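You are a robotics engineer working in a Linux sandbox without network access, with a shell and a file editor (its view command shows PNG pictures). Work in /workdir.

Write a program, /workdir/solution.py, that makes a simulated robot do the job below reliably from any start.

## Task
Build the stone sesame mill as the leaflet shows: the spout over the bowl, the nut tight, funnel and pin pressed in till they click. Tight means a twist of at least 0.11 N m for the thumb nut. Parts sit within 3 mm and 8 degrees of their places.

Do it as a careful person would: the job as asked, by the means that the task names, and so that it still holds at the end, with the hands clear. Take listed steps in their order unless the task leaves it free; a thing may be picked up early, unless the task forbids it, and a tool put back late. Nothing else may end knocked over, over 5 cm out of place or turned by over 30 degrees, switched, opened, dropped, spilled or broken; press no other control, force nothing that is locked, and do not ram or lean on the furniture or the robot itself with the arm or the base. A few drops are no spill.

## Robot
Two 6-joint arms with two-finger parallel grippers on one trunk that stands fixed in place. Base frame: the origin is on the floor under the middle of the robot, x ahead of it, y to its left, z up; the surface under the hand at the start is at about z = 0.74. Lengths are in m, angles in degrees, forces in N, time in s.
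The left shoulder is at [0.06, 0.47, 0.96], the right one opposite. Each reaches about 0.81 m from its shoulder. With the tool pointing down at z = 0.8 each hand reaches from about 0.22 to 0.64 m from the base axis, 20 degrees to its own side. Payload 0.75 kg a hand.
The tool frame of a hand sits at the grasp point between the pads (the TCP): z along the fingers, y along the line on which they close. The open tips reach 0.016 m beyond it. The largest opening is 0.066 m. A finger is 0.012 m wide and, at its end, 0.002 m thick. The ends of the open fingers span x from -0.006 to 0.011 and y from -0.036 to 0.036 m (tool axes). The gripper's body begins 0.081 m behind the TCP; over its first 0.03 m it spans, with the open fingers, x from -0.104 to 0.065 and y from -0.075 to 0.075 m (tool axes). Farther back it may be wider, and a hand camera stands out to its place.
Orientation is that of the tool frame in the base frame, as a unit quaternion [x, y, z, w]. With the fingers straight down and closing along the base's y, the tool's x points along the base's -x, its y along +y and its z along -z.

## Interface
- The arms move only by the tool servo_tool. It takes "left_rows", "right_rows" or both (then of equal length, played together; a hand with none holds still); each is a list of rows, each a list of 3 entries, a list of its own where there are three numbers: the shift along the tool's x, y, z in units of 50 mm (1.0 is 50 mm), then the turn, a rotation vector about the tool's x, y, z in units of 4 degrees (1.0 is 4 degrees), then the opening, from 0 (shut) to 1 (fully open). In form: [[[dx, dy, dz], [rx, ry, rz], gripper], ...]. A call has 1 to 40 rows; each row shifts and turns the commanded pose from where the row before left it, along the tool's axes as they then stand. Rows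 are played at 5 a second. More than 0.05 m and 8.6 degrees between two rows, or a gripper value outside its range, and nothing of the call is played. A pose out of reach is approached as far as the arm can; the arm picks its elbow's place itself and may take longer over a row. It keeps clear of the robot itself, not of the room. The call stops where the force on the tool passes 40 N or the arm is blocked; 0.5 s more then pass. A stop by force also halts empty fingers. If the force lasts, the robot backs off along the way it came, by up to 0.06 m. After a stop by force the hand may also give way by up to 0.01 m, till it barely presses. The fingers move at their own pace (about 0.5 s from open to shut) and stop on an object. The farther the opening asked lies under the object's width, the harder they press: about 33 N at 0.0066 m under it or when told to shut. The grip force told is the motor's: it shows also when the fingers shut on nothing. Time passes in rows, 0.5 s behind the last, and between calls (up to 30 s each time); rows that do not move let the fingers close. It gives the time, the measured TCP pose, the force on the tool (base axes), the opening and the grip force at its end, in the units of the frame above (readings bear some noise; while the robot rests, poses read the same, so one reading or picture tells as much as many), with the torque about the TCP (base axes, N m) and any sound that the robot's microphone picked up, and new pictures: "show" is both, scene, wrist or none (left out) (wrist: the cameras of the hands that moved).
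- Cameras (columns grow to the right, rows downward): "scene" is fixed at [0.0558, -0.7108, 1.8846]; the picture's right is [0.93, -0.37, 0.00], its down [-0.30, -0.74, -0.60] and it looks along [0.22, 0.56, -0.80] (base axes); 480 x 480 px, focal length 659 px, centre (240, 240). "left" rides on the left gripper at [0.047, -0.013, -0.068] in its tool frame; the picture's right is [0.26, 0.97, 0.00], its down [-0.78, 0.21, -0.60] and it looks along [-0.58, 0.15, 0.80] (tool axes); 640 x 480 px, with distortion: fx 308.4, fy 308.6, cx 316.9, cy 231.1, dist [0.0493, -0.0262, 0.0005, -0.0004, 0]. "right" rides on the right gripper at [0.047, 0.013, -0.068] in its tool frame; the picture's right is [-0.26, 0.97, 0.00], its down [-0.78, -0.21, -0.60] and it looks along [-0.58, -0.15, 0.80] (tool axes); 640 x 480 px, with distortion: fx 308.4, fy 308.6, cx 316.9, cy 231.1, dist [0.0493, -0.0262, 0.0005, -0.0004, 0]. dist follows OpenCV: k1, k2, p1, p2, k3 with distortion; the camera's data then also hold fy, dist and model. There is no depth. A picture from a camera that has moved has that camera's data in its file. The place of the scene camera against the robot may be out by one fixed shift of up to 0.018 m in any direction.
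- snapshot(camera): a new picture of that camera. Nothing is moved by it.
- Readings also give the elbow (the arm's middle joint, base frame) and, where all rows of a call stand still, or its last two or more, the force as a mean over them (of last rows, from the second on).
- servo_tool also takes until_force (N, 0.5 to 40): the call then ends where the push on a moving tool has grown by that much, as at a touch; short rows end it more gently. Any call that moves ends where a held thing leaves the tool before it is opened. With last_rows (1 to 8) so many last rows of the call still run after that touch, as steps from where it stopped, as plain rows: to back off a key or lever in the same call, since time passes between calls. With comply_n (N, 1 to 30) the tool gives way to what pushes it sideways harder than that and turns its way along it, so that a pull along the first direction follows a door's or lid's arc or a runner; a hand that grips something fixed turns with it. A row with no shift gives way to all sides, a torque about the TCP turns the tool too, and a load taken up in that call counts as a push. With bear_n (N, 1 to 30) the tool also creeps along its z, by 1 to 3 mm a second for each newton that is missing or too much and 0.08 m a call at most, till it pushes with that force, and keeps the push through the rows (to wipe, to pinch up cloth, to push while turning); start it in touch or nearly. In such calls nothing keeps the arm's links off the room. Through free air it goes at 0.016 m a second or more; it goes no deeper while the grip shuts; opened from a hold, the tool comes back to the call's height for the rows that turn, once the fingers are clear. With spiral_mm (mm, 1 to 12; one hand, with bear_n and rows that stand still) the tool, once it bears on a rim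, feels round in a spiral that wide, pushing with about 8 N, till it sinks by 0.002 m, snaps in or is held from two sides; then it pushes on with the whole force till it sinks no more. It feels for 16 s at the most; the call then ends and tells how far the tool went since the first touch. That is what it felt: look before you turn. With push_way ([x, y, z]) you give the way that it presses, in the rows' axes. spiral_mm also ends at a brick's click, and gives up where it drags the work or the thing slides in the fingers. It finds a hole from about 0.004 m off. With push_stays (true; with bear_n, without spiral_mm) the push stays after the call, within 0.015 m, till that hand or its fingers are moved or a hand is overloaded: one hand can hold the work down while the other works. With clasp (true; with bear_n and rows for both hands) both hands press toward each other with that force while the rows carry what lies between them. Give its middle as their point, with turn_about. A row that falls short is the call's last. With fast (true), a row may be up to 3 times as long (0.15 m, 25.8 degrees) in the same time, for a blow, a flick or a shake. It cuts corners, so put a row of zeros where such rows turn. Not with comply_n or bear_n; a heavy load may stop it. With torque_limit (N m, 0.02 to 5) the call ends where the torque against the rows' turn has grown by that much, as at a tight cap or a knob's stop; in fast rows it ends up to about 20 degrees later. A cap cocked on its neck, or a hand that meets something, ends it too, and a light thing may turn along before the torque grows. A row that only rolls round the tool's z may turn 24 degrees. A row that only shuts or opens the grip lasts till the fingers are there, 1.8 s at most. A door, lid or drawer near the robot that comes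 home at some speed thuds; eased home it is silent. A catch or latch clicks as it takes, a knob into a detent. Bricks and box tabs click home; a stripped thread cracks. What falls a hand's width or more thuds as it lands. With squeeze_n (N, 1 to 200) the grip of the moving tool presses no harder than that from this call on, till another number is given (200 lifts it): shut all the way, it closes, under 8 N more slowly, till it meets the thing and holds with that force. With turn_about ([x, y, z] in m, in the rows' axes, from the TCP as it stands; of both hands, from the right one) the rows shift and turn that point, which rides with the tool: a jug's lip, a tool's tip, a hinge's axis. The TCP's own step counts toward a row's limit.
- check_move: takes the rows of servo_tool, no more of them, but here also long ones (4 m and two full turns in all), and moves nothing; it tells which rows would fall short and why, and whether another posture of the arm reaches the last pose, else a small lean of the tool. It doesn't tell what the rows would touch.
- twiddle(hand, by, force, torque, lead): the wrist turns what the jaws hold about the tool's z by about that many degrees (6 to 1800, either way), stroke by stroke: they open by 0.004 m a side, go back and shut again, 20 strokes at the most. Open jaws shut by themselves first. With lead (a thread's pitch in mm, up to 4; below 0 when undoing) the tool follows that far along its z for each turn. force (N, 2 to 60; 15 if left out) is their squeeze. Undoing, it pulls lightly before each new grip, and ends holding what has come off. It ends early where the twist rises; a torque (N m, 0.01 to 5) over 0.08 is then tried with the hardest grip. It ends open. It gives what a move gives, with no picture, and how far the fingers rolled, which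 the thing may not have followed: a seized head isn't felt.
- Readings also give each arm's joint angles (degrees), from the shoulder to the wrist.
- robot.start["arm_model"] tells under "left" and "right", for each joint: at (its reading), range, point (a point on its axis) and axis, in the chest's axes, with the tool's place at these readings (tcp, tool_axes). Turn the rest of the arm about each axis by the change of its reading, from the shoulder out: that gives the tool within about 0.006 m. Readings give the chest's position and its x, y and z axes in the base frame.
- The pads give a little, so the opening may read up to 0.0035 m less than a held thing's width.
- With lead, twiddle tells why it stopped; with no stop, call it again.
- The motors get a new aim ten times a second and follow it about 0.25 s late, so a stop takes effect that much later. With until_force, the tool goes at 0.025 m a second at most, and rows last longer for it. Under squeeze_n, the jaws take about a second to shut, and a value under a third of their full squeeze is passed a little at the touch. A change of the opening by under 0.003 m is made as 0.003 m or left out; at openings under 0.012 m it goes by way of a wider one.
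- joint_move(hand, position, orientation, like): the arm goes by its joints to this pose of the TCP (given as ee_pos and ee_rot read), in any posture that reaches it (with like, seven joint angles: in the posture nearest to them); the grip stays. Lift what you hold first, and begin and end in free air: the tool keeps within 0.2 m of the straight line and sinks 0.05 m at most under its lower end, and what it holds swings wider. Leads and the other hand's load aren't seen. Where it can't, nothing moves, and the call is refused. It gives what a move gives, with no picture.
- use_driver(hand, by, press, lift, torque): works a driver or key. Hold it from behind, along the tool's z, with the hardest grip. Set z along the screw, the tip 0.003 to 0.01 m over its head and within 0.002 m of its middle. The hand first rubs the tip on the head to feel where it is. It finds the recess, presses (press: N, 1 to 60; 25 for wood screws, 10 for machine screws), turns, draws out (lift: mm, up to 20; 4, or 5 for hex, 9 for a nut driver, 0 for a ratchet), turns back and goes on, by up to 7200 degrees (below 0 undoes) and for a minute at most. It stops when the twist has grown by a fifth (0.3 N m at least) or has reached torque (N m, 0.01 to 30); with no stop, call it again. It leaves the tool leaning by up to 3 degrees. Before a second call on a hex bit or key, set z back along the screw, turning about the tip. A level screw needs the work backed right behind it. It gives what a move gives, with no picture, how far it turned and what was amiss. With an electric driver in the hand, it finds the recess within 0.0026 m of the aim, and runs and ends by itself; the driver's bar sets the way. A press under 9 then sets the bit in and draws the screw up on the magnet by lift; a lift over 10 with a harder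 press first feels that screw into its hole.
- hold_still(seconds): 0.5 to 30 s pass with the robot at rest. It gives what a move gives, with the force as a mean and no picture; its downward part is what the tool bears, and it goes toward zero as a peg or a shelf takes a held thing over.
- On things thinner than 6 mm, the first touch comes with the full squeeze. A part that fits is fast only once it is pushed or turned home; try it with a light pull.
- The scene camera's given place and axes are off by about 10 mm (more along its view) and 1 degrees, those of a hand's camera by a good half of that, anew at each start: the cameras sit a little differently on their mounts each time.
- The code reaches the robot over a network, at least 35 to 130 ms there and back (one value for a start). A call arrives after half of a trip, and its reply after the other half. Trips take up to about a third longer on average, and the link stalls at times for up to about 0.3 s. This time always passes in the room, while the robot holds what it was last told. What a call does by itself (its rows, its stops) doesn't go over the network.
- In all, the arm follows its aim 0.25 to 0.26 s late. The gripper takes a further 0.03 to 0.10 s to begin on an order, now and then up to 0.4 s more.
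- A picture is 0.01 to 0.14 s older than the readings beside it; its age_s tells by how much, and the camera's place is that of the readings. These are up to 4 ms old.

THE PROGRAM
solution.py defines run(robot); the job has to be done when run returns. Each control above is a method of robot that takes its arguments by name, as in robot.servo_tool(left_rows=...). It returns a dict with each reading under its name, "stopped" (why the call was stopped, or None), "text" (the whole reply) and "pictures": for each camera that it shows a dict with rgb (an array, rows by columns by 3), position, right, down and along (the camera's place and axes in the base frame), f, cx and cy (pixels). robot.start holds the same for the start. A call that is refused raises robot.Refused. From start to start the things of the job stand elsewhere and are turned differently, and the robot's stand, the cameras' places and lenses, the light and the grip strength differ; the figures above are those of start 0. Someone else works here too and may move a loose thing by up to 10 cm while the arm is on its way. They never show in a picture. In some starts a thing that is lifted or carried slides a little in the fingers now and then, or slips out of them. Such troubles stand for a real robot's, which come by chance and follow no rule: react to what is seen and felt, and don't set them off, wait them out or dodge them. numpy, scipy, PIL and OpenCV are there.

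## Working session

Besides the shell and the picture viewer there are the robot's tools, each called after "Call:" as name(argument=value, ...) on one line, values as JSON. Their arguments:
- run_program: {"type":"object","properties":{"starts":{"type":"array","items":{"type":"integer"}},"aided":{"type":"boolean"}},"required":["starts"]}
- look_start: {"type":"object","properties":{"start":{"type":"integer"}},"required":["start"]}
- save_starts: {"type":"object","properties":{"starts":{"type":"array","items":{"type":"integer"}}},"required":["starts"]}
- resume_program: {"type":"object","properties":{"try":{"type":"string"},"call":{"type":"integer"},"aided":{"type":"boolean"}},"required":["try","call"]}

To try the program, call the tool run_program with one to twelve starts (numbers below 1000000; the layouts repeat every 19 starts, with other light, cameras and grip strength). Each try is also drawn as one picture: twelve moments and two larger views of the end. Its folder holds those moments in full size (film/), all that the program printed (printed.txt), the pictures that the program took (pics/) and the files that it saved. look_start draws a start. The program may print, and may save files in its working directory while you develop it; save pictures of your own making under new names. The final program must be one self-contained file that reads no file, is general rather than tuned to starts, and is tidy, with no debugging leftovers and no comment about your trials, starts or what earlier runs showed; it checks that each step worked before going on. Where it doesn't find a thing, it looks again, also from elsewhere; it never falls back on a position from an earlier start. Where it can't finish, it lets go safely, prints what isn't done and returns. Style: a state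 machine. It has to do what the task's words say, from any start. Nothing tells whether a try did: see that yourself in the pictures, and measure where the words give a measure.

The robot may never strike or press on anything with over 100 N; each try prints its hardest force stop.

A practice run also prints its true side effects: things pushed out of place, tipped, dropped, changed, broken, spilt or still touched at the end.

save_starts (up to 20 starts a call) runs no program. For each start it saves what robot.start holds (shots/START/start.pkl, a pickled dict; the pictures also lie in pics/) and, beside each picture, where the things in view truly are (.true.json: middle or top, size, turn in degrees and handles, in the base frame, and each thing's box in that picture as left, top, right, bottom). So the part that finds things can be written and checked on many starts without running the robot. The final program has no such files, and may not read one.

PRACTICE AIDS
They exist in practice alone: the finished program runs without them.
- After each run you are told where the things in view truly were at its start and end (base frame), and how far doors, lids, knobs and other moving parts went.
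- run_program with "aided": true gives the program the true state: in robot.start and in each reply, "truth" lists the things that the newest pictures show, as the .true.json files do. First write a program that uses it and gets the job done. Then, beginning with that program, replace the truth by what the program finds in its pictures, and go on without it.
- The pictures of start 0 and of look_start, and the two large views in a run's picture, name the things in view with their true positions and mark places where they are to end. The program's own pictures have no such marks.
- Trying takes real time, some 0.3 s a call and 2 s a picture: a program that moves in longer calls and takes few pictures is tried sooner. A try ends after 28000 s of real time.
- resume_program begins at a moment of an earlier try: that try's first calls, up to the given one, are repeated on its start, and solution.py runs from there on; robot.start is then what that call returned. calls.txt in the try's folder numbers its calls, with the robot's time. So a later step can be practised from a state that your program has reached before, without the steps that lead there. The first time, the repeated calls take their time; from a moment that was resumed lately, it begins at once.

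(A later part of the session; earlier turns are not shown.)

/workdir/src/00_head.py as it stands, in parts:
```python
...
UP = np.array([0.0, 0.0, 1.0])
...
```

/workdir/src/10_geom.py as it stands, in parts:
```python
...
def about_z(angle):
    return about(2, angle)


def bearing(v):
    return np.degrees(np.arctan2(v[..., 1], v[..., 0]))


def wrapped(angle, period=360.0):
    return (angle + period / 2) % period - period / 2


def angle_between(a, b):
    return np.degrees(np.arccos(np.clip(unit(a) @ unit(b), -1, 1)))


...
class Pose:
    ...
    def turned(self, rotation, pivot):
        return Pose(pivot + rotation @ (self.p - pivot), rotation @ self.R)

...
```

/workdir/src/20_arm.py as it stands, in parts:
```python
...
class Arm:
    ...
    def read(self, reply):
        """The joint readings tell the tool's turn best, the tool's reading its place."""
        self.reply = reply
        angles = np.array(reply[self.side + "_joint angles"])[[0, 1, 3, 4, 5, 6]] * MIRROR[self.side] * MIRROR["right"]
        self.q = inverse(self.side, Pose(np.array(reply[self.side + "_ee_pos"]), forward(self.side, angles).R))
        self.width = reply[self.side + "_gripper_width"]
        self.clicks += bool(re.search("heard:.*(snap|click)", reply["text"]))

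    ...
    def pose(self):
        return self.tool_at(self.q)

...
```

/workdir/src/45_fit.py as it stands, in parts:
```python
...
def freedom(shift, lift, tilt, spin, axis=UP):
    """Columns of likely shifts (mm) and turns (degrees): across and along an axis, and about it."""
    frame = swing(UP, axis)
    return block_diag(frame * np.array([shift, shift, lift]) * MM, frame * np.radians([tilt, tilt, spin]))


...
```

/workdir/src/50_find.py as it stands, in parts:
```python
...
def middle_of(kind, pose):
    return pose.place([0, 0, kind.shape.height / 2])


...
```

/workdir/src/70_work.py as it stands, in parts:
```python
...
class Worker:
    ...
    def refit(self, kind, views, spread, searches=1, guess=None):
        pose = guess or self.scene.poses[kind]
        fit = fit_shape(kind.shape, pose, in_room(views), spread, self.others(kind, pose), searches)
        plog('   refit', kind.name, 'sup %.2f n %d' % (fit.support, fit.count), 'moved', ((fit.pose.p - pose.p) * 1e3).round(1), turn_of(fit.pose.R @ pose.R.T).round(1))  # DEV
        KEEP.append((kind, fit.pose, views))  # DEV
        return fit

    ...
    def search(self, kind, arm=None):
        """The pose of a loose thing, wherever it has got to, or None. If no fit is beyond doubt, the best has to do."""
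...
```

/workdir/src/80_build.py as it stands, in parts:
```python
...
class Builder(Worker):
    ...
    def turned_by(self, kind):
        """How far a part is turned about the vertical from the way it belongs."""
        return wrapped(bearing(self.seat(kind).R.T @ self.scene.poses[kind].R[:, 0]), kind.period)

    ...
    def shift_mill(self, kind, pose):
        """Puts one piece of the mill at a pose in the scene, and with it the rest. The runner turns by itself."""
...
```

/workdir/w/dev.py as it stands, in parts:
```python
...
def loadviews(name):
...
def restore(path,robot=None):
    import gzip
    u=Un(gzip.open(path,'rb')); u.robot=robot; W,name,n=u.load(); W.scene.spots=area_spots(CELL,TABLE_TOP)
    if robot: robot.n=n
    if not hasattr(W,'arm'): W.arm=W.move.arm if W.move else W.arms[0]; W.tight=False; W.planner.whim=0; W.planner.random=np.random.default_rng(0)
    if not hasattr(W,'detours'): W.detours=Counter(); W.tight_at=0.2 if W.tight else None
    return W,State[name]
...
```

```bash
cd /workdir && for s in 91 72; do echo == $s; grep -h "stroke" runs/035_start$s/log.txt | cut -c1-260 | tail -12; done; cat w/e6.py w/e9.py; cat w/mk.sh
```

```text
== 91
      stroke h 2.01 [0.05, -0.01, 0.02, 0.01, 0.01] squeeze 11 grip 11.0 yaw 14.0 lag [ 4.3 -2.5 -0.6] dq [-0.35  0.34 -0.37 -0.43  0.1   1.49] F [-10.1, -16.7, 0.4] M [0.14, -0.18, 0.16] w 28.4 n 551
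      stroke h 1.66 [-0.03, -0.04, 0.02, 0.01, 0.03] squeeze 11 grip 10.5 yaw -48.0 lag [ 4.5 -2.6 -1.6] dq [-0.48  0.31 -0.24 -0.04 -0.16  1.35] F [-8.0, -15.7, 0.2] M [0.34, 0.01, 0.18] w 28.8 n 560
      stroke h 1.31 [0.03, 0.03, -0.01, 0.03, 0.01] squeeze 11 grip 9.2 yaw -138.0 lag [ 5.2 -2.8 -0.4] dq [-0.49  0.26 -0.28 -0.28 -0.16  1.52] F [-8.6, -16.0, 1.0] M [0.2, -0.02, 0.16] w 28.8 n 569
      stroke h 0.96 [-0.03, -0.01, 0.01, 0.02, 0.03] squeeze 11 grip 10.5 yaw 151.0 lag [ 4.3 -2.6 -1.3] dq [-0.44  0.2  -0.04 -0.23 -0.29  1.6 ] F [-7.7, -15.1, 0.0] M [0.21, -0.12, 0.18] w 29.2 n 578
      stroke h 0.62 [0.02, 0.02, -0.1, 0.0, 0.02] squeeze 13 grip 12.9 yaw 47.0 lag [ 3.  -2.9 -0.7] dq [-0.42 -0.2   0.53 -0.02 -0.56  1.28] F [-7.6, -15.5, 0.8] M [0.24, -0.04, 0.17] w 28.4 n 587
      stroke h 0.27 [-0.05, -0.03, 0.03, -0.08, 0.01] squeeze 15 grip 12.7 yaw -61.0 lag [ 4.1 -2.8 -1. ] dq [-0.44 -0.15  0.65 -0.47 -0.86  1.58] F [-6.1, -14.2, -1.0] M [0.25, 0.0, 0.16] w 29.2 n 596
      stroke h -0.08 [0.0, 0.09] squeeze 18 grip 15.1 yaw -101.0 lag [ 1.6 -0.4  0.3] dq [-0.37  0.28 -0.56  1.08  0.67 -1.12] F [10.1, 6.0, 1.9] M [-0.09, 0.32, 0.18] w 28.4 n 602
      stroke h -0.29 [0.18] squeeze 21 grip 19.8 yaw -116.0 lag [0.9 1.5 0.3] dq [-0.01  0.5  -0.95 -0.02  0.6  -0.15] F [14.7, 11.2, 1.0] M [0.02, 0.34, 0.34] w 28.4 n 607
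      stroke h -0.49 [0.09] squeeze 24 grip 22.4 yaw -120.0 lag [0.9 2.6 0.4] dq [ 0.02  0.6  -1.08  0.26  0.54 -0.76] F [16.4, 11.8, 0.3] M [-0.03, 0.21, 0.25] w 28.8 n 612
      stroke h -0.70 [0.12] squeeze 28 grip 22.9 yaw -120.0 lag [ 1.1  2.3 -0.7] dq [ 0.01  0.53 -0.67  0.43  0.06 -0.76] F [17.1, 13.1, -0.6] M [-0.07, 0.17, 0.28] w 28.8 n 617
      stroke h -0.91 [0.11] squeeze 33 grip 22.8 yaw -120.0 lag [0.7 1.  0. ] dq [-0.11  0.4  -0.63  0.45  0.46 -1.2 ] F [15.7, 10.5, 1.7] M [-0.06, 0.23, 0.27] w 28.8 n 622
      stroke h -1.12 [0.14] squeeze 39 grip 22.8 yaw -120.0 lag [ 0.9  1.9 -1.2] dq [-0.01  0.54 -0.64  0.41  0.16 -0.8 ] F [17.0, 11.7, -0.6] M [-0.11, 0.16, 0.3] w 28.8 n 627
== 72
      stroke h 2.47 [0.0, -0.02, -0.02, -0.05, -0.02] squeeze 11 grip 9.7 yaw -104.0 lag [-0.3 -2.3  0.2] dq [-0.35 -0.69  0.98  0.88 -0.63 -0.8 ] F [-9.9, -15.7, 1.2] M [0.24, 0.05, 0.13] w 28.7 n 696
      stroke h 2.12 [-0.01, -0.03, 0.0, -0.01, 0.0] squeeze 11 grip 9.1 yaw 167.0 lag [-0.3 -2.2  0.3] dq [-0.31 -0.4   0.36  0.97  0.01 -0.77] F [-11.3, -18.8, 1.7] M [0.25, 0.0, 0.15] w 28.7 n 705
      stroke h 1.77 [-0.08, -0.03, 0.01, 0.04, 0.06] squeeze 11 grip 8.9 yaw 77.0 lag [-0.3 -2.3  0.6] dq [-0.26 -0.64  0.88  0.57 -0.44 -0.35] F [-9.6, -15.1, 0.4] M [0.21, -0.04, 0.21] w 28.7 n 714
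      stroke h 1.43 [0.02, -0.02, -0.01, -0.02, -0.01] squeeze 11 grip 9.4 yaw -13.0 lag [-0.4 -2.2  0.4] dq [-0.32 -0.51  0.55  0.99 -0.18 -0.8 ] F [-10.7, -16.1, 1.6] M [0.35, -0.01, 0.14] w 28.6 n 723
      stroke h 1.08 [-0.01, 0.01, 0.0, 0.04, -0.02] squeeze 11 grip 9.0 yaw -104.0 lag [ 0.4 -2.1 -0.6] dq [-0.39 -0.22  0.14  1.16  0.02 -0.93] F [-10.7, -16.4, 1.9] M [0.24, 0.05, 0.13] w 28.7 n 732
      stroke h 0.73 [-0.29, 0.01, 0.0, -0.02, 0.01] squeeze 11 grip 9.2 yaw 166.0 lag [ 0.2 -2.3 -0.1] dq [-0.36 -0.46  0.6   0.87 -0.34 -0.78] F [-8.7, -15.5, 1.5] M [0.24, 0.03, 0.16] w 28.7 n 741
      stroke h 0.39 [-0.01, 0.01, -0.02, -0.04, 0.0] squeeze 13 grip 12.1 yaw 76.0 lag [ 0.4 -2.2  0.2] dq [-0.39 -0.36  0.3   1.05 -0.1  -0.91] F [-10.2, -16.6, 2.5] M [0.28, 0.09, 0.15] w 28.6 n 750
      stroke h 0.04 [-0.09, 0.0, 0.0, -0.02, -0.01] squeeze 15 grip 13.6 yaw -14.0 lag [-0.1 -2.2 -1.7] dq [-0.33 -0.09  0.08  1.11  0.19 -0.46] F [-6.8, -9.7, 1.8] M [0.32, 0.15, 0.14] w 28.5 n 759
      stroke h -0.31 [-0.04, 0.07, 0.31] squeeze 18 grip 15.3 yaw -61.0 lag [ 0.5 -1.7  0.6] dq [-0.24 -0.13 -0.01  0.65  0.36 -1.78] F [10.2, 8.9, 0.5] M [0.17, -0.05, 0.29] w 28.5 n 766
      stroke h -0.52 [0.13] squeeze 21 grip 20.5 yaw -61.0 lag [0.1 0.5 0.1] dq [ 0.04  0.04 -0.09 -0.03 -0.04 -0.88] F [17.2, 13.2, -0.4] M [0.03, 0.24, 0.29] w 28.9 n 771
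      stroke h -0.73 [0.15] squeeze 24 grip 24.9 yaw -61.0 lag [ 0.2 -0.1 -0.2] dq [-0.05  0.06 -0.06  0.09  0.08 -0.84] F [14.7, 11.9, -0.2] M [0.04, 0.19, 0.31] w 28.7 n 776
      stroke h -0.93 [0.12] squeeze 28 grip 25.3 yaw -61.0 lag [0.2 0.2 0.1] dq [ 0.02 -0.03  0.07  0.04 -0.18 -0.79] F [16.5, 11.5, 0.8] M [0.01, 0.26, 0.28] w 28.7 n 781
run=devrun
_choose=Builder.choose
def choose(W):
    return None if len(W.built)>=STOP else _choose(W)
Builder.choose=choose
STOP=4
#!/bin/bash
cat "$@" > /workdir/solution.py
```

```bash
cd /workdir && cat src/70_work.py; cat w/ed.py; cat w/tr.sh; cat w/s7.py
```

```text
# ---------------------------------------------------------------- moving about and looking

# Survey poses of the left hand: x, y, heading, lean and sideways tilt. The right hand's are their mirror images.
SURVEY = [(0.34, 0.19, -15, -20, 5), (0.37, 0.12, 65, -15, 20), (0.49, 0.07, 45, -25, 20),
          (0.51, 0.25, -80, -15, 0), (0.47, 0.52, -90, -20, -15), (0.32, 0.5, -85, -25, -10),
          (0.4, 0.55, -20, -25, 15), (0.36, 0.45, -10, -25, -20), (0.31, 0.44, 20, -15, 25)]
SURVEY_POSTURES = [inverse("left", Pose(np.array([x, y, 1.0]), leaning(heading, lean) @ turn([tilt, 0, 0])))
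                   for x, y, heading, lean, tilt in SURVEY]
# An idle hand waits here, out of the way and facing the middle of the table.
PARKED = inverse("left", Pose(np.array([0.27, 0.4, 1.04]), leaning(-58, 28)))
# Small shapes find chance edges easily.
SMALL_DOUBT = 0.12


def convincing(fit, doubt=0.0):
    return fit.support > 0.22 + doubt


def fit_in_hand(kind, taken, view):
    """Two fits of a held part in the tool's frame: as it was taken, and as it may have slid or swivelled since."""
    def fit_from(guess, slide, tip, spin, searches):
        spread = np.diag(np.r_[np.array([slide, 0.8, slide]) * MM, np.radians([0.8, tip, 0.8])])
        spread = np.c_[spread, np.r_[0, 0, 0, np.radians(spin) * guess.axis]]
        return fit_shape(kind.shape, guess, [(view, view.arm.camera_mount())], spread, (), searches)

    slid = fit_from(taken, 4, 9, 2.3, 2)
    if slid.evidence < 0.42:
        guesses = [taken.turned(about_y(angle), np.array([PAD_MIDDLE, 0, 0.012])).moved(-sink * MM * view.tool.R[2])
                   for angle in range(-75, 76, 15) for sink in ((0, 3, 6, 9) if abs(angle) < 20 else (0,))]
        slid = max([slid] + [fit_from(guess, 4, 9, 4, 2) for guess in guesses], key=lambda fit: fit.evidence)
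        for spread in ((2, 3, 5), (1, 2, 3), (3, 5, 8)) * 2:
            slid = max(slid, fit_from(slid.pose, *spread, 1), key=lambda fit: fit.evidence)
    return fit_from(taken, 0.8, 1.5, 2.3, 1), slid


class Worker:
    """Moves the arms through free air and keeps the scene up to date from their cameras."""

    def __init__(self, robot):
        self.arms = [Arm(robot, side) for side in ("left", "right")]
        self.scene = Scene()
        self.planner = Planner(self.arms, self.scene)
        self.close_ups, self.troubles, self.dead_ends = [], Counter(), []

    def doubt(self, kind):
        """How much better than large shapes a part has to fit; less so each time that it gave trouble."""
        return max(SMALL_DOUBT - 0.04 * self.troubles[kind], 0.0) * kind.small

    def partner(self, arm):
        return self.arms[1 - self.arms.index(arm)]

    def nearest(self, point):
        return min(self.arms, key=lambda arm: np.linalg.norm(SHOULDER[arm.side] - point))

    def go(self, arm, posture, kind=None, held=None):
        """Moves an arm to a posture, with a part of this kind in its fingers if one is given."""
        cloud = hand_cloud(max(arm.opening, arm.width))
        if kind:
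            cloud = np.vstack([cloud, np.pad(held.place(kind.shape.points), ((0, 0), (0, 1)))])
        if arm.adrift:
            arm.anchor()
        scene, pace = self.scene.supposing(kind, None), 0.6 if kind else 1.0
        arm.follow(self.planner.route(arm, posture, cloud, scene, pace), rest=2)
        arm.learn()

    def park(self, arm):
        if np.abs(arm.goal - PARKED * MIRROR[arm.side]).max() > 1:
            arm.opening = FULL_OPENING
            self.go(arm, PARKED * MIRROR[arm.side])

    def travel(self, arm, posture, kind=None, held=None):
        self.park(self.partner(arm))
        self.go(arm, posture, kind, held)

    def look(self, arm, target, distance, wishes):
        views, arm.opening = [], FULL_OPENING
        for tool in self.planner.vantages(arm, target, distance, wishes):
            with suppress(Stopped):
                self.travel(arm, arm.joints_for(tool))
                views.append(arm.snapshot())
        return views

    def look_at(self, arm, kind, pose, lean):
        size = max(kind.shape.extent, 0.4 * kind.shape.height) if kind in LOOSE else kind.shape.radius
        views = self.look(arm, middle_of(kind, pose), 0.11 + 1.2 * size, [(-35, lean), (35, lean)])
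        return views + (self.look(arm, pose.place(SPOUT.mean((0, 1))), 0.19, [(0, 0)]) if kind is pan else [])

    def overview(self):
        views = []
        for arm, postures in zip(self.arms, (SURVEY_POSTURES, SURVEY_POSTURES[::-1])):
            arm.opening = FULL_OPENING
            for posture in postures:
                self.travel(arm, posture * MIRROR[arm.side])
                views.append(arm.snapshot())
        return views

    def others(self, kind, pose):
        """The things that may hide part of one at this pose."""
        return [(other.shape, place) for other, place in self.scene.poses.items()
                if other is not kind and other.shape.radius and np.linalg.norm((place.p - pose.p)[:2]) < 0.15]

    def refit(self, kind, views, spread, searches=1, guess=None):
        pose = guess or self.scene.poses[kind]
        fit = fit_shape(kind.shape, pose, in_room(views), spread, self.others(kind, pose), searches)
        plog('   refit', kind.name, 'sup %.2f n %d' % (fit.support, fit.count), 'moved', ((fit.pose.p - pose.p) * 1e3).round(1), turn_of(fit.pose.R @ pose.R.T).round(1))  # DEV
        KEEP.append((kind, fit.pose, views))  # DEV
        return fit

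    def inspect(self, kind, guess, arm):
        """Takes a close look at where a loose thing may be; gives its fit there and the views."""
        views = self.look_at(arm, kind, guess, 5)
        may_be_lodged = self.troubles[kind] and kind in (pan, bed, runner)
        lodgings = self.scene.lodgings(kind, middle_of(kind, guess)) if may_be_lodged else ()
        fit = fit_resting(kind, guess, in_room(views), self.others(kind, guess), self.scene.hover, lodgings)
        plog('   inspect', kind.name, arm.side, 'sup %.2f' % fit.support, 'moved', ((middle_of(kind, fit.pose) - middle_of(kind, guess)) * 1e3).round(1), 'tilt %.0f' % angle_between(fit.pose.axis, UP), 'yaw %.1f' % bearing(fit.pose.R[:, 0]), 'flecks %.3f' % fleck_depth(fit.pose, in_room(views)) if kind is runner else '', 'hover %.1f' % (1e3 * self.scene.hover(kind, fit.pose)), middle_of(kind, fit.pose).round(4), TRUTH.get(TN[kind], {}).get('centre'), TRUTH.get(TN[kind], {}).get('yaw'))  # DEV
        KEEP.append((kind, fit.pose, views))  # DEV
        return fit, views

    def candidates(self, kind, views, allowed):
        """The likeliest poses of a loose thing in the views, other than at places already looked at in vain."""
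        for spot in self.dead_ends:
            allowed = allowed & (self.scene.distances(spot) > 0.025)
        known = [pose.place(other.shape.points) for other, pose in self.scene.poses.items() if other in LOOSE]
        finder = Finder(views, self.scene.boards, known)
        poses = finder.find(kind, allowed & self.scene.room_for(kind))[:4]
        plog('   seek', kind.name, finder.log)  # DEV
        return poses

    def leads(self, kind, last):
        """Where to look for a loose thing: where it last was, round about there, and on the whole table."""
        if last is not None:
            yield last
            spot = np.r_[middle_of(kind, last)[:2], TABLE_TOP]
            views = self.look(self.nearest(spot), spot, 0.26, [(-50, 0), (0, -15), (50, 0), (0, 20)])
            yield from self.candidates(kind, views, self.scene.distances(spot) < 0.16)
        yield from self.candidates(kind, self.overview(), self.scene.table)

    def search(self, kind, arm=None):
        """The pose of a loose thing, wherever it has got to, or None. If no fit is beyond doubt, the best has to do."""
        last, looks = self.scene.poses.pop(kind, None), [(Fit(None, 0.0, 0), [])]
        for guess in self.leads(kind, last):
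            fit, views = self.inspect(kind, guess, arm if arm and guess is last else self.nearest(guess.p))
            looks.append((fit, views))
            if convincing(fit, (SMALL_DOUBT + 0.03 * min(self.troubles[kind], 3)) * kind.small):
                break
            if guess is not last and not convincing(fit, 0.04):
                self.dead_ends.append(middle_of(kind, guess))
        fit, self.close_ups = max(looks, key=lambda look: look[0].support)
        if not convincing(fit, 0.5 * self.doubt(kind)):
            return None
        self.dead_ends = []
        return squared(kind, fit.pose)


import sys
def sub(path, old, new, count=1):
    s=open(path).read()
    assert s.count(old)>=1, ('missing', path, old[:60])
    assert count!=1 or s.count(old)==1, ('ambiguous', path, old[:60])
    open(path,'w').write(s.replace(old,new))
def func(path, name, new, indent='    '):
    "replaces the def of that name"
    import re
    import textwrap
    if new and new.strip('\n').startswith(('def','@')): new=textwrap.indent(new,indent)
    s=open(path).read()
    m=re.search(r'^%sdef %s\(.*?(?=^%s\S|^\S|\Z)'%(indent,name,indent) if indent else r'^def %s\(.*?(?=^\S|\Z)'%name, s, re.S|re.M)
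    assert m, name
    tail=re.search(r'\n*$', m.group(0)).group(0)
    open(path,'w').write(s[:m.start()]+new.strip('\n')+tail+s[m.end():] if new else s[:m.start()]+s[m.end():])
#!/bin/bash
# troubles of a run, with the state in which each came
for d in runs/$1_start*; do echo "== $d $(grep -c '' $d/log.txt) lines; last: $(grep -E '^[A-Z_]+ ' $d/log.txt | tail -1)"; awk '/^[A-Z_]+ .*n [0-9]+ t/{s=$0} /^TROUBLE/{print "   " s " :: " substr($0,9,110)}' $d/log.txt | head -${2:-8}; [ -s $d/printed.txt ] && head -c 600 $d/printed.txt; done
import sys,glob,re
for run in sys.argv[1:]:
    for d in sorted(glob.glob('runs/%s_start*'%run)):
        L=open(d+'/log.txt').read().split('\n'); cur=''; out=[]; probes=0
        for i,l in enumerate(L):
            if re.match('^[A-Z_]+ ',l) and not l.startswith('TROUBLE'): cur=l
            if cur.startswith('ALIGN') and l is cur and ('pin' in l or 'grip' in l): out.append('ALIGN')
            if cur.startswith('PRESS handle') and l is cur: out.append('PRESS')
            if 'probe' in l and ('grip' in cur or 'pin' in cur): out.append('g' if 'grip' in cur else 'p')
            if 'TRUTH base' in l and cur.startswith(('VERIFY handle','VERIFY wooden')):
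                m=re.search(r'runner stone \[.*?\] yaw (\S+)',l); n=re.search(r'(pin|grip) \[(.*?)\] yaw \S+ tilt (\d+)',l)
                t=re.search(r'turned by (\S+)',L[i+1])
                if m and n: out.append('%s(tilt %s y %s; run %s est %s)'%(n[1],n[3],n[2].split()[1],m[1],t and t[1]))
        print(d[5:].replace('start',''),' '.join(out))
```

```bash
cd /workdir && cat src/42_parts.py; cat w/dev.py
```

```text
# ---------------------------------------------------------------- the mill's parts

def square(side, height):
    return rectangle(-side / 2, side / 2, side / 2, height)


def board(length, width, posts=()):
    """A board with round posts on it, each given by x, y, radius and top."""
    return Shape([], [(rectangle(-length / 2, length / 2, width / 2, 7.5), UP)]
                 + [(ring(radius, top, x) + [0, y, 0], UP) for x, y, radius, top in posts],
                 [(0, 0, length / 2, width / 2, 0, 8)] + [(x, y, 0, 0, radius, top) for x, y, radius, top in posts])


FITTINGS_BOARD = board(250, 270, [(-62, 32, 12, 18), (-62, 32, 6.2, 18), (12, 32, 12, 18), (12, 32, 6.2, 18),
                                  (82, 32, 4.5, 22)])
STONE_BOARD = board(260, 270)
BASE = Shape([(0, 22), (37, 22), (33, 64.5), (31.5, 66), (6, 66), (6, 152), (4, 154), (4, 171), (3, 172), (0, 172)],
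             [(rectangle(-79.5, 149.5, 74.5, 21), UP), (ring(26, 24, 110), UP)]
             + [([(x, y, 66), (x, y, 104)], (x, y, 0)) for x in (-7, 7) for y in (-7, 7)],
             [(35, 0, 115, 75, 0, 22), (0, 0, 7, 7, 0, 104)])
BOWL = Shape([(0, 0), (21.5, 0), (29, 33), (28.8, 33.4), (25.8, 33.4), (19.5, 3), (0, 3)])
PAN = Shape([(0, 0), (62, 0), (70, 15.5), (69.8, 16), (66.3, 16), (58.7, 4.2), (19.8, 4.2), (19.8, 13.4),
             (19.5, 14), (0, 14)],
            [(square(14.6, 14), UP), (rectangle(72, 98, 13, 12.7)[:2], UP), (rectangle(72, 98, 13, 12.7)[2:4], UP)],
            [(82, 0, 16, 13, 0, 13)], notch=12)
# Points on the spout, and as many beside it.
SPOUT = np.array([[(x, y, z) for x in (76, 82, 88, 94) for y, z in ((-outer, 10), (-inner, 4), (inner, 4), (outer, 10))]
                  for inner, outer in ((5, 12), (24, 30))]) * MM
BED = Shape([(0, 0), (49.7, 0), (49.7, 23), (48.7, 24), (15.1, 24), (15.1, 35.4), (14.5, 36), (0, 36)],
            [(square(14.8, 36), UP)])
RUNNER = Shape([(6.4, 0), (50, 0), (50, 26.4), (48.3, 28.1), (20, 28.1), (20, 41.4), (19.4, 42), (6.4, 42)],
               [(ring(6.2, 28.1, x, 12), UP) for x in (-36, 36)])
# The runner's two holes look alike. The dark flecks on its top tell them apart: x is toward the hole for the pin.
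FLECKS = np.array([(x, y, 28.1) for x, y in [
    (20, -24), (10, 34), (28, -12), (-12, -26), (29, 22), (29, 13), (1, 30), (8, 24), (2, 38), (-4, -30), (18, 15),
    (-32, 18), (22, 26), (-26, -24), (-11, -38), (36, 13), (-22, 8), (-8, 22), (-14, 30), (-26, -7)]]) * MM
COLLAR = Shape([(6.5, 0), (12.6, 0), (12.8, 0.2), (12.8, 11.6), (12.6, 11.8), (6.5, 11.8)])
NUT = Shape([(4.1, 0), (8.8, 0), (8.8, 5), (13.9, 5), (14.5, 5.6), (14.5, 14.9), (13.4, 16), (4.1, 16)])
FUNNEL = Shape([(0, 0), (4.4, 0), (5.65, 2.5), (5.65, 11.8), (8.7, 11.8), (8.7, 13.4), (16.55, 31.4), (16.7, 43.7),
                (0, 43.7)], [(ring(15.6, 43.7), UP)])
PIN = Shape([(0, 0), (4.6, 0), (5.8, 1.5), (5.8, 12), (9, 12), (9, 16), (5, 16), (5, 53), (3, 56), (0, 56)])
GRIP = Shape([(0, 0), (9.7, 0), (11.2, 21), (11, 41.8), (7.8, 46), (0, 46)])


@dataclass(frozen=True, eq=False)
class Kind:
    """What is known of a thing beforehand.

    `tone` is the mean and spread of its log red/green, green/blue and brightness against the table's;
    its axis rests at one of `tilts` on flat ground and about one of `props` where it leans on something;
    `period` is the turn that leaves it looking alike.
    """
    name: str
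    shape: Shape
    tone: tuple
    tilts: tuple = (0,)
    props: tuple = ()
    period: int = 0

    @property
    def small(self):
        return self.shape.extent < 0.025


TABLE_TOP = 0.74
TABLE_TONE = ((0.0, 0.0, -0.05), (0.03, 0.03, 0.25))
WOOD_TONE = ((0.18, 0.14, -0.42), (0.04, 0.04, 0.2))
STONE_TONE = ((0.03, 0.03, -0.2), (0.025, 0.025, 0.3))

base = Kind("base", BASE, ((0.01, -0.04, -0.68), (0.03, 0.03, 0.25)), period=360)
fittings_board = Kind("fittings board", FITTINGS_BOARD, WOOD_TONE, period=360)
stone_board = Kind("millstone board", STONE_BOARD, WOOD_TONE, period=180)
bowl = Kind("bowl", BOWL, ((-0.02, 0.02, -0.05), (0.03, 0.03, 0.4)), (0,), (16,))
pan = Kind("catch pan", PAN, ((0.43, 0.23, -0.65), (0.11, 0.11, 0.4)), (0,), (5,), 360)
bed = Kind("furrowed stone", BED, STONE_TONE, (0,), (7,), 90)
runner = Kind("runner stone", RUNNER, STONE_TONE, (0,), (7,), 360)
collar = Kind("brass collar", COLLAR, ((0.27, 0.9, -0.75), (0.1, 0.3, 0.5)), (0, 90), (25, 48))
nut = Kind("thumb nut", NUT, ((0.0, -0.03, -0.8), (0.035, 0.035, 0.35)), (0, 180), (22, 45, 90))
funnel = Kind("funnel", FUNNEL, ((0.57, 0.58, -0.85), (0.22, 0.2, 0.65)), (71, 0, 180), (55, 71))
pin = Kind("handle pin", PIN, ((0.06, 0.04, -0.3), (0.05, 0.05, 0.5)), (96, 0), (80, 96))
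grip = Kind("wooden grip", GRIP, ((0.38, 0.41, -0.4), (0.055, 0.08, 0.35)), (0, 90), (80,))

FIXED = (base, fittings_board, stone_board)
LOOSE = (pan, runner, bed, bowl, funnel, grip, collar, nut, pin)


import pickle, time, os, json
np.set_printoptions(precision=4, suppress=True, linewidth=170)
def plog(*a):
    with open('log.txt','a') as f: print(*a,file=f)
TRUTH={}
class Tap:
    "counts calls and keeps the truth"
    def __init__(s,robot):
        s.r=robot; s.start=robot.start; s.Refused=robot.Refused; s.n=0; s.note(robot.start); s.pics=[]
    def note(s,rep):
        for t in rep.get('truth',[]) or []: TRUTH[t['name']]=t
    def __getattr__(s,name):
        f=getattr(s.r,name)
        def call(**kw):
            if s.n>1500: raise RuntimeError('too many calls')
            rep=f(**kw); s.n+=1; s.note(rep)
            t=rep.get('text','')
            odd=[l for l in t.split('\n') if not l.startswith(('left_','right_','chest','time','taken')) and 'joints allow' not in l and 'stops so far' not in l]
            if odd or rep.get('stopped'): plog('   call',s.n,name,odd or rep.get('stopped'))
            return rep
        return call
def strip(arm):
    a=object.__new__(Arm); a.__dict__.update({k:v for k,v in arm.__dict__.items() if k not in('robot','reply')}); return a
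def dumpviews(name,arms,views,**extra):
    A={a.side:{k:v for k,v in a.__dict__.items() if k not in('robot','reply','mount')}|{'mount':(a.mount.p,a.mount.R)} for a in arms}
    V=[dict(side=v.arm.side,K=v.K,rgb=cv2.imencode('.png',v.rgb)[1],q=v.q,width=v.width) for v in views]
    pickle.dump(dict(arms=A,views=V,truth=dict(TRUTH),**extra),open(name,'wb'))
def loadviews(name):
    D=pickle.load(open(name,'rb')); arms={}
    for s,d in D['arms'].items():
        a=object.__new__(Arm); a.load=0; a.__dict__.update(d); a.mount=Pose(*d['mount']); arms[s]=a
    V=[]
    for d in D['views']:
        v=object.__new__(View); v.arm=arms[d['side']]; v.K=d['K']; v.rgb=cv2.imdecode(d['rgb'],1); v.q=d['q']; v.width=d['width']; V.append(v)
    return arms,V,D

T0=time.time(); KEEP=[]; HERE='/workdir/w/'
TN={bowl:'sesame bowl',pan:'catch pan',bed:'furrowed millstone',runner:'runner stone',collar:'brass collar',nut:'thumb nut',funnel:'copper funnel',pin:'handle pin',grip:'wooden grip'}
KINDS={k.name:k for k in FIXED+LOOSE}
def st(arm,tag): plog('     ',tag,'lag',(arm.lag*1e3).round(1),'dq',(arm.q-arm.goal).round(2),'F',arm.reply[arm.side+'_force'],'M',arm.reply[arm.side+'_moment'],'w %.1f'%(arm.width*1e3),'n',arm.robot.n)
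def truth_rel(W,kinds):
    if 'truth' not in W.robot.start: return
    W.robot.snapshot(camera='scene')
    if 'mill base' not in TRUTH: plog('   no base in truth'); return
    b=TRUTH['mill base']; B=upright(np.array(b['centre'])-about_z(b['yaw'])[:,0]*.035-[0,0,.086],b['yaw'])
    plog('   TRUTH base',b['centre'],b['yaw'],b['tilt'],*['| %s %s yaw %.0f tilt %d'%(n,(B.local(t['centre'])*1e3).round(0),wrapped(t['yaw']-b['yaw']),t['tilt']) for n,t in TRUTH.items() if n in [TN[k] for k in kinds]])
class Pk(pickle.Pickler):
    def persistent_id(s,o):
        if isinstance(o,Kind): return ('kind',o.name)
        if isinstance(o,Tap): return ('robot',)
        if isinstance(o,State): return ('state',o.name)
        if isinstance(o,type) and o.__name__ in ('Pose','Arm','Scene','Planner','Move','Builder','View','Fit'): return ('class',o.__name__)
class Un(pickle.Unpickler):
    robot=None
    def persistent_load(s,i): return KINDS[i[1]] if i[0]=='kind' else State[i[1]] if i[0]=='state' else s.robot if i[0]=='robot' else globals()[i[1]]
def light(W):
    for a in W.arms: a.reply={k:v for k,v in a.reply.items() if k!='pictures'}
def checkpoint(W,state):
    if state.name in ('CHOOSE','TIGHTEN','ENTER','PRESS','FINISH','RECOVER','PLAN'):
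        light(W); os.makedirs('ck',exist_ok=True)
        import gzip
        with gzip.open('ck/%d_%s_%s.pkl'%(W.robot.n,state.name,W.kind.name.split()[0] if W.kind else ''),'wb',1) as f:
            spots=W.scene.spots; W.scene.spots=None
            try: Pk(f).dump((W,state.name,W.robot.n))
            except Exception as e: plog('   no checkpoint',e)
            W.scene.spots=spots
def restore(path,robot=None):
    import gzip
    u=Un(gzip.open(path,'rb')); u.robot=robot; W,name,n=u.load(); W.scene.spots=area_spots(CELL,TABLE_TOP)
    if robot: robot.n=n
    if not hasattr(W,'arm'): W.arm=W.move.arm if W.move else W.arms[0]; W.tight=False; W.planner.whim=0; W.planner.random=np.random.default_rng(0)
    if not hasattr(W,'detours'): W.detours=Counter(); W.tight_at=0.2 if W.tight else None
    return W,State[name]
def dumpkeep(W):
    views=list({id(v):v for _,_,vs in KEEP for v in vs}.values())
    dumpviews('v.pkl',W.arms,views,keep=[(k.name,(p.p,p.R),[[id(x) for x in views].index(id(v)) for v in vs]) for k,p,vs in KEEP])
def sideviews(W):
    kind,arm=W.kind,W.move.arm
    if kind not in (nut,funnel,pin,grip): return
    ob=W.partner(arm); sg=1 if ob.side=='right' else -1; vs=[]; part=arm.pose@W.move.held; W.scene.poses[kind]=part
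    for tl in W.planner.vantages(ob,part.p,.2,[(10*sg,45),(-35*sg,45)]):
        W.go(ob,ob.joints_for(tl)); vs.append(ob.snapshot())
    W.park(ob); plog('   expected off',((part.p-W.move.goal.p)*1e3).round(1))
    W.refit(kind,vs,freedom(1.5,1.5,1,1),1); W.refit(SEATS[kind].on,vs,freedom(1,1,.2,.5),1)
def devrun(robot):
    robot=Tap(robot); path=open(HERE+'resume.txt').read().strip()
    W,state=restore(path,robot) if path else (Builder(robot),State.SURVEY)
    try: W.run(state)
    except Exception as e:
        import traceback; plog('CRASH',traceback.format_exc()); print('CRASH',repr(e))
    finally: dumpkeep(W)
```

```bash
cd /workdir && : > w/resume.txt; cat src/*.py w/dev.py > w/lib_dev.py; cat > w/f1.py <<'EOF'
import sys,glob,re,os
sys.path.insert(0,'w')
exec(open('w/lib_dev.py').read())
def plog(*a): pass
for d in sorted(glob.glob('runs/%s_start*'%sys.argv[1])):
    ck=glob.glob(d+'/ck/*FINISH*')
    if not ck or not os.path.exists(d+'/v.pkl'): continue
    W,_=restore(ck[0])
    arms,V,D=loadviews(d+'/v.pkl')
    k=[e for e in D['keep'] if e[0]=='wooden grip']
    if not k: continue
    views=[V[i] for i in k[-1][2]]
    L=[l for l in open(d+'/log.txt') if 'TRUTH base' in l]
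    m=re.search(r'runner stone \[.*?\] yaw (\S+)',L[-1]); g=re.search(r'grip \[(.*?)\] yaw \S+ tilt (\d+)',L[-1])
    poses=W.scene.poses
    own=W.turned_by(runner)
    r=W.refit(runner,views,freedom(1.5,1.5,.2,.5))
    W.shift_mill(runner,r.pose)
    seat=W.seat(funnel)
    fit=max((W.refit(funnel,views,freedom(1.5,3,1.5,3),2,seat.turned(about_z(a),poses[runner].p)) for a in (-7,0,7)),key=lambda f:f.support)
    ang=bearing(middle_of(funnel,fit.pose)-poses[runner].p)-bearing(seat.p-poses[runner].p)
    print(d[5:],'truth',m and m[1],'grip tilt',g and g[2],'own %.1f'%own,'funnel %.1f'%(W.turned_by(runner)+wrapped(ang)),'sup %.2f n %d; runner sup %.2f'%(fit.support,fit.count,r.support), 'tilt %.1f'%angle_between(fit.pose.axis,UP))
EOF
python w/f1.py 042; python w/f1.py 036;  python w/f1.py 035
```

```text
042_start104 truth 1 grip tilt 2 own 2.9 funnel 0.5 sup 0.47 n 86; runner sup 0.45 tilt 0.2
042_start105 truth 1 grip tilt 2 own -0.5 funnel 0.5 sup 0.56 n 92; runner sup 0.47 tilt 1.3
042_start106 truth 1 grip tilt 1 own -0.1 funnel 0.3 sup 0.60 n 84; runner sup 0.50 tilt 0.3
042_start107 truth 0 grip tilt 0 own 0.5 funnel 0.5 sup 0.48 n 85; runner sup 0.38 tilt 0.9
042_start108 truth 1 grip tilt 0 own 2.3 funnel 1.5 sup 0.55 n 101; runner sup 0.49 tilt 0.4
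042_start109 truth -1 grip tilt 2 own -1.4 funnel -1.8 sup 0.56 n 83; runner sup 0.44 tilt 0.3
042_start110 truth 0 grip tilt 2 own 2.7 funnel 0.0 sup 0.50 n 97; runner sup 0.49 tilt 1.2
042_start111 truth 0 grip tilt 0 own 0.3 funnel 0.7 sup 0.59 n 55; runner sup 0.49 tilt 0.5
042_start112 truth 3 grip tilt 1 own 0.8 funnel 2.6 sup 0.66 n 92; runner sup 0.54 tilt 0.3
042_start113 truth 0 grip tilt 0 own 1.2 funnel 2.0 sup 0.51 n 73; runner sup 0.50 tilt 1.1
042_start114 truth 0 grip tilt 1 own 2.3 funnel 0.4 sup 0.55 n 86; runner sup 0.43 tilt 0.1
042_start115 truth 1 grip tilt 2 own -0.6 funnel 1.7 sup 0.54 n 113; runner sup 0.46 tilt 1.7
036_start100 truth 1 grip tilt 0 own 2.1 funnel 1.2 sup 0.58 n 22; runner sup 0.44 tilt 1.5
036_start102 truth 1 grip tilt 1 own 1.8 funnel 1.2 sup 0.67 n 56; runner sup 0.50 tilt 0.5
036_start103 truth 0 grip tilt 1 own -1.7 funnel -0.8 sup 0.56 n 90; runner sup 0.51 tilt 1.0
036_start92 truth 0 grip tilt 1 own 1.3 funnel 0.8 sup 0.54 n 49; runner sup 0.40 tilt 0.4
036_start93 truth 1 grip tilt 1 own -0.6 funnel -0.1 sup 0.60 n 94; runner sup 0.52 tilt 0.9
036_start94 truth 2 grip tilt 2 own 1.5 funnel 3.6 sup 0.53 n 61; runner sup 0.39 tilt 0.6
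036_start95 truth 0 grip tilt 2 own -1.9 funnel -1.7 sup 0.50 n 109; runner sup 0.41 tilt 0.7
036_start96 truth 1 grip tilt 1 own 1.5 funnel 3.2 sup 0.54 n 85; runner sup 0.42 tilt 1.0
036_start97 truth 0 grip tilt 2 own 2.7 funnel 0.2 sup 0.69 n 55; runner sup 0.46 tilt 1.2
035_start72 truth 1 grip tilt 1 own 3.0 funnel 0.6 sup 0.44 n 89; runner sup 0.29 tilt 1.4
035_start76 truth 0 grip tilt 1 own -0.6 funnel -0.7 sup 0.53 n 93; runner sup 0.46 tilt 0.9
035_start82 truth -1 grip tilt 1 own -2.6 funnel -1.0 sup 0.50 n 102; runner sup 0.50 tilt 1.2
035_start83 truth 0 grip tilt 1 own 2.0 funnel 0.4 sup 0.47 n 65; runner sup 0.45 tilt 2.2
035_start84 truth 1 grip tilt 4 own -1.6 funnel 1.5 sup 0.52 n 83; runner sup 0.47 tilt 0.3
035_start85 truth 1 grip tilt 1 own 3.5 funnel 0.8 sup 0.42 n 80; runner sup 0.42 tilt 1.3
035_start86 truth -1 grip tilt 2 own -2.8 funnel -0.6 sup 0.55 n 92; runner sup 0.43 tilt 0.2
035_start87 truth 1 grip tilt 2 own -0.2 funnel 0.4 sup 0.59 n 79; runner sup 0.48 tilt 0.2
035_start88 truth 0 grip tilt 0 own 0.4 funnel 0.7 sup 0.54 n 89; runner sup 0.47 tilt 0.9
035_start89 truth -2 grip tilt 0 own -1.2 funnel -1.2 sup 0.55 n 50; runner sup 0.46 tilt 0.4
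035_start90 truth 1 grip tilt 1 own 1.5 funnel 2.5 sup 0.53 n 86; runner sup 0.42 tilt 1.4
035_start91 truth -1 grip tilt 5 own 4.4 funnel -0.3 sup 0.48 n 106; runner sup 0.42 tilt 1.4
```

```bash
cd /workdir && python w/s7.py 035 036 042 | cut -c1-220; for s in 035_start91 035_start84; do grep "TRUTH base" runs/$s/log.txt | tail -1 | tr '|' '\n' | tail -4; done
```

```text
035_72 p p p p p pin(tilt 1 y 1.; run 1 est 2.1) g grip(tilt 1 y 1.; run 1 est 3.0)
035_76 p pin(tilt 1 y 0.; run 1 est 0.8) g grip(tilt 1 y -1.; run 0 est -0.6)
035_82 ALIGN p pin(tilt 1 y -1.; run -1 est -1.9) g grip(tilt 1 y -2.; run -1 est -2.6)
035_83 p pin(tilt 1 y 0.; run 0 est 1.5) g grip(tilt 1 y 0.; run 0 est 2.0)
035_84 p pin(tilt 0 y 1.; run 2 est 1.1) g g g g grip(tilt 4 y -1.; run 1 est -1.6)
035_85 p pin(tilt 1 y 1.; run 1 est 2.0) g grip(tilt 1 y 2.; run 1 est 3.5)
035_86 p pin(tilt 0 y -1.; run 0 est -0.5) g grip(tilt 2 y -2.; run -1 est -2.8)
035_87 p pin(tilt 2 y 0.; run 1 est 0.7) g grip(tilt 2 y -1.; run 1 est -0.2)
035_88 ALIGN p p p p p p pin(tilt 0 y -0.; run 0 est 0.4) g grip(tilt 0 y -0.; run 0 est 0.4)
035_89 p pin(tilt 2 y -2.; run -2 est -2.0) g grip(tilt 0 y -1.; run -2 est -1.2)
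035_90 ALIGN ALIGN ALIGN ALIGN p pin(tilt 3 y 1.; run 1 est 1.6) g grip(tilt 1 y -0.; run 1 est 1.5)
035_91 p pin(tilt 2 y 1.; run 1 est 2.6) ALIGN pin(tilt 2 y -1.; run -2 est 0.1) g grip(tilt 5 y 2.; run -1 est 4.4)
036_100 p pin(tilt 2 y 1.; run 1 est 1.9) g grip(tilt 0 y 0.; run 1 est 2.1)
036_101 
036_102 p pin(tilt 0 y 0.; run 1 est 1.4) g grip(tilt 1 y 0.; run 1 est 1.8)
036_103 ALIGN p p p p pin(tilt 1 y -1.; run 0 est -1.3) g grip(tilt 1 y -1.; run 0 est -1.7)
036_92 p p pin(tilt 1 y -0.; run 0 est 0.7) g grip(tilt 1 y 1.; run 0 est 1.3)
036_93 p pin(tilt 1 y 0.; run 1 est 0.1) g grip(tilt 1 y 0.; run 1 est -0.6)
036_94 p p p pin(tilt 2 y 1.; run 2 est 0.7) g grip(tilt 2 y 2.; run 2 est 1.5)
036_95 p pin(tilt 1 y -1.; run 0 est -0.5) g grip(tilt 2 y -2.; run 0 est -1.9)
036_96 p pin(tilt 2 y -2.; run -2 est -2.9) ALIGN pin(tilt 2 y 0.; run 1 est 0.3) g grip(tilt 1 y 1.; run 1 est 1.5)
036_97 p pin(tilt 1 y 3.; run 3 est 4.1) ALIGN pin(tilt 1 y 1.; run -1 est 0.6) g grip(tilt 2 y 1.; run 0 est 2.7)
036_98 
036_99 
042_104 p pin(tilt 3 y 1.; run 1 est 1.4) g grip(tilt 2 y 2.; run 1 est 2.9)
042_105 p pin(tilt 1 y 0.; run 1 est 0.2) g grip(tilt 2 y -1.; run 1 est -0.5)
042_106 p pin(tilt 0 y -0.; run 1 est 0.4) g grip(tilt 1 y 0.; run 1 est -0.1)
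042_107 p p pin(tilt 0 y 0.; run 0 est 0.6) g grip(tilt 0 y 0.; run 0 est 0.5)
042_108 p pin(tilt 0 y -0.; run 1 est 1.9) g grip(tilt 0 y -0.; run 1 est 2.3)
042_109 p pin(tilt 2 y -1.; run -2 est -2.2) g grip(tilt 2 y -0.; run -1 est -1.4)
042_110 p pin(tilt 1 y 0.; run 0 est 0.3) g grip(tilt 2 y 1.; run 0 est 2.7)
042_111 p pin(tilt 0 y 0.; run 0 est 0.2) g grip(tilt 0 y -0.; run 0 est 0.3)
042_112 p pin(tilt 0 y 2.; run 4 est 2.8) g grip(tilt 1 y 1.; run 3 est 0.8)
042_113 p pin(tilt 1 y -0.; run 0 est 0.6) g grip(tilt 0 y 1.; run 0 est 1.2)
042_114 p pin(tilt 2 y 0.; run 0 est 1.5) g grip(tilt 1 y 0.; run 0 est 2.3)
042_115 p pin(tilt 2 y -2.; run -2 est -2.7) ALIGN pin(tilt 2 y 0.; run 1 est 0.2) g grip(tilt 2 y 0.; run 1 est -0.6)
 wooden grip [ 34.   2. 160.] yaw -79 tilt 5 
 thumb nut [ -0.  -0. 167.] yaw -31 tilt 0 
 copper funnel [-37.   0. 142.] yaw -83 tilt 0 
 handle pin [ 34.   1. 149.] yaw -79 tilt 5
 wooden grip [ 35.  -1. 160.] yaw -112 tilt 4 
 thumb nut [  0.   0. 167.] yaw 65 tilt 0 
 copper funnel [-36.  -1. 142.] yaw -75 tilt 0 
 handle pin [ 35.  -1. 149.] yaw 23 tilt 4
```

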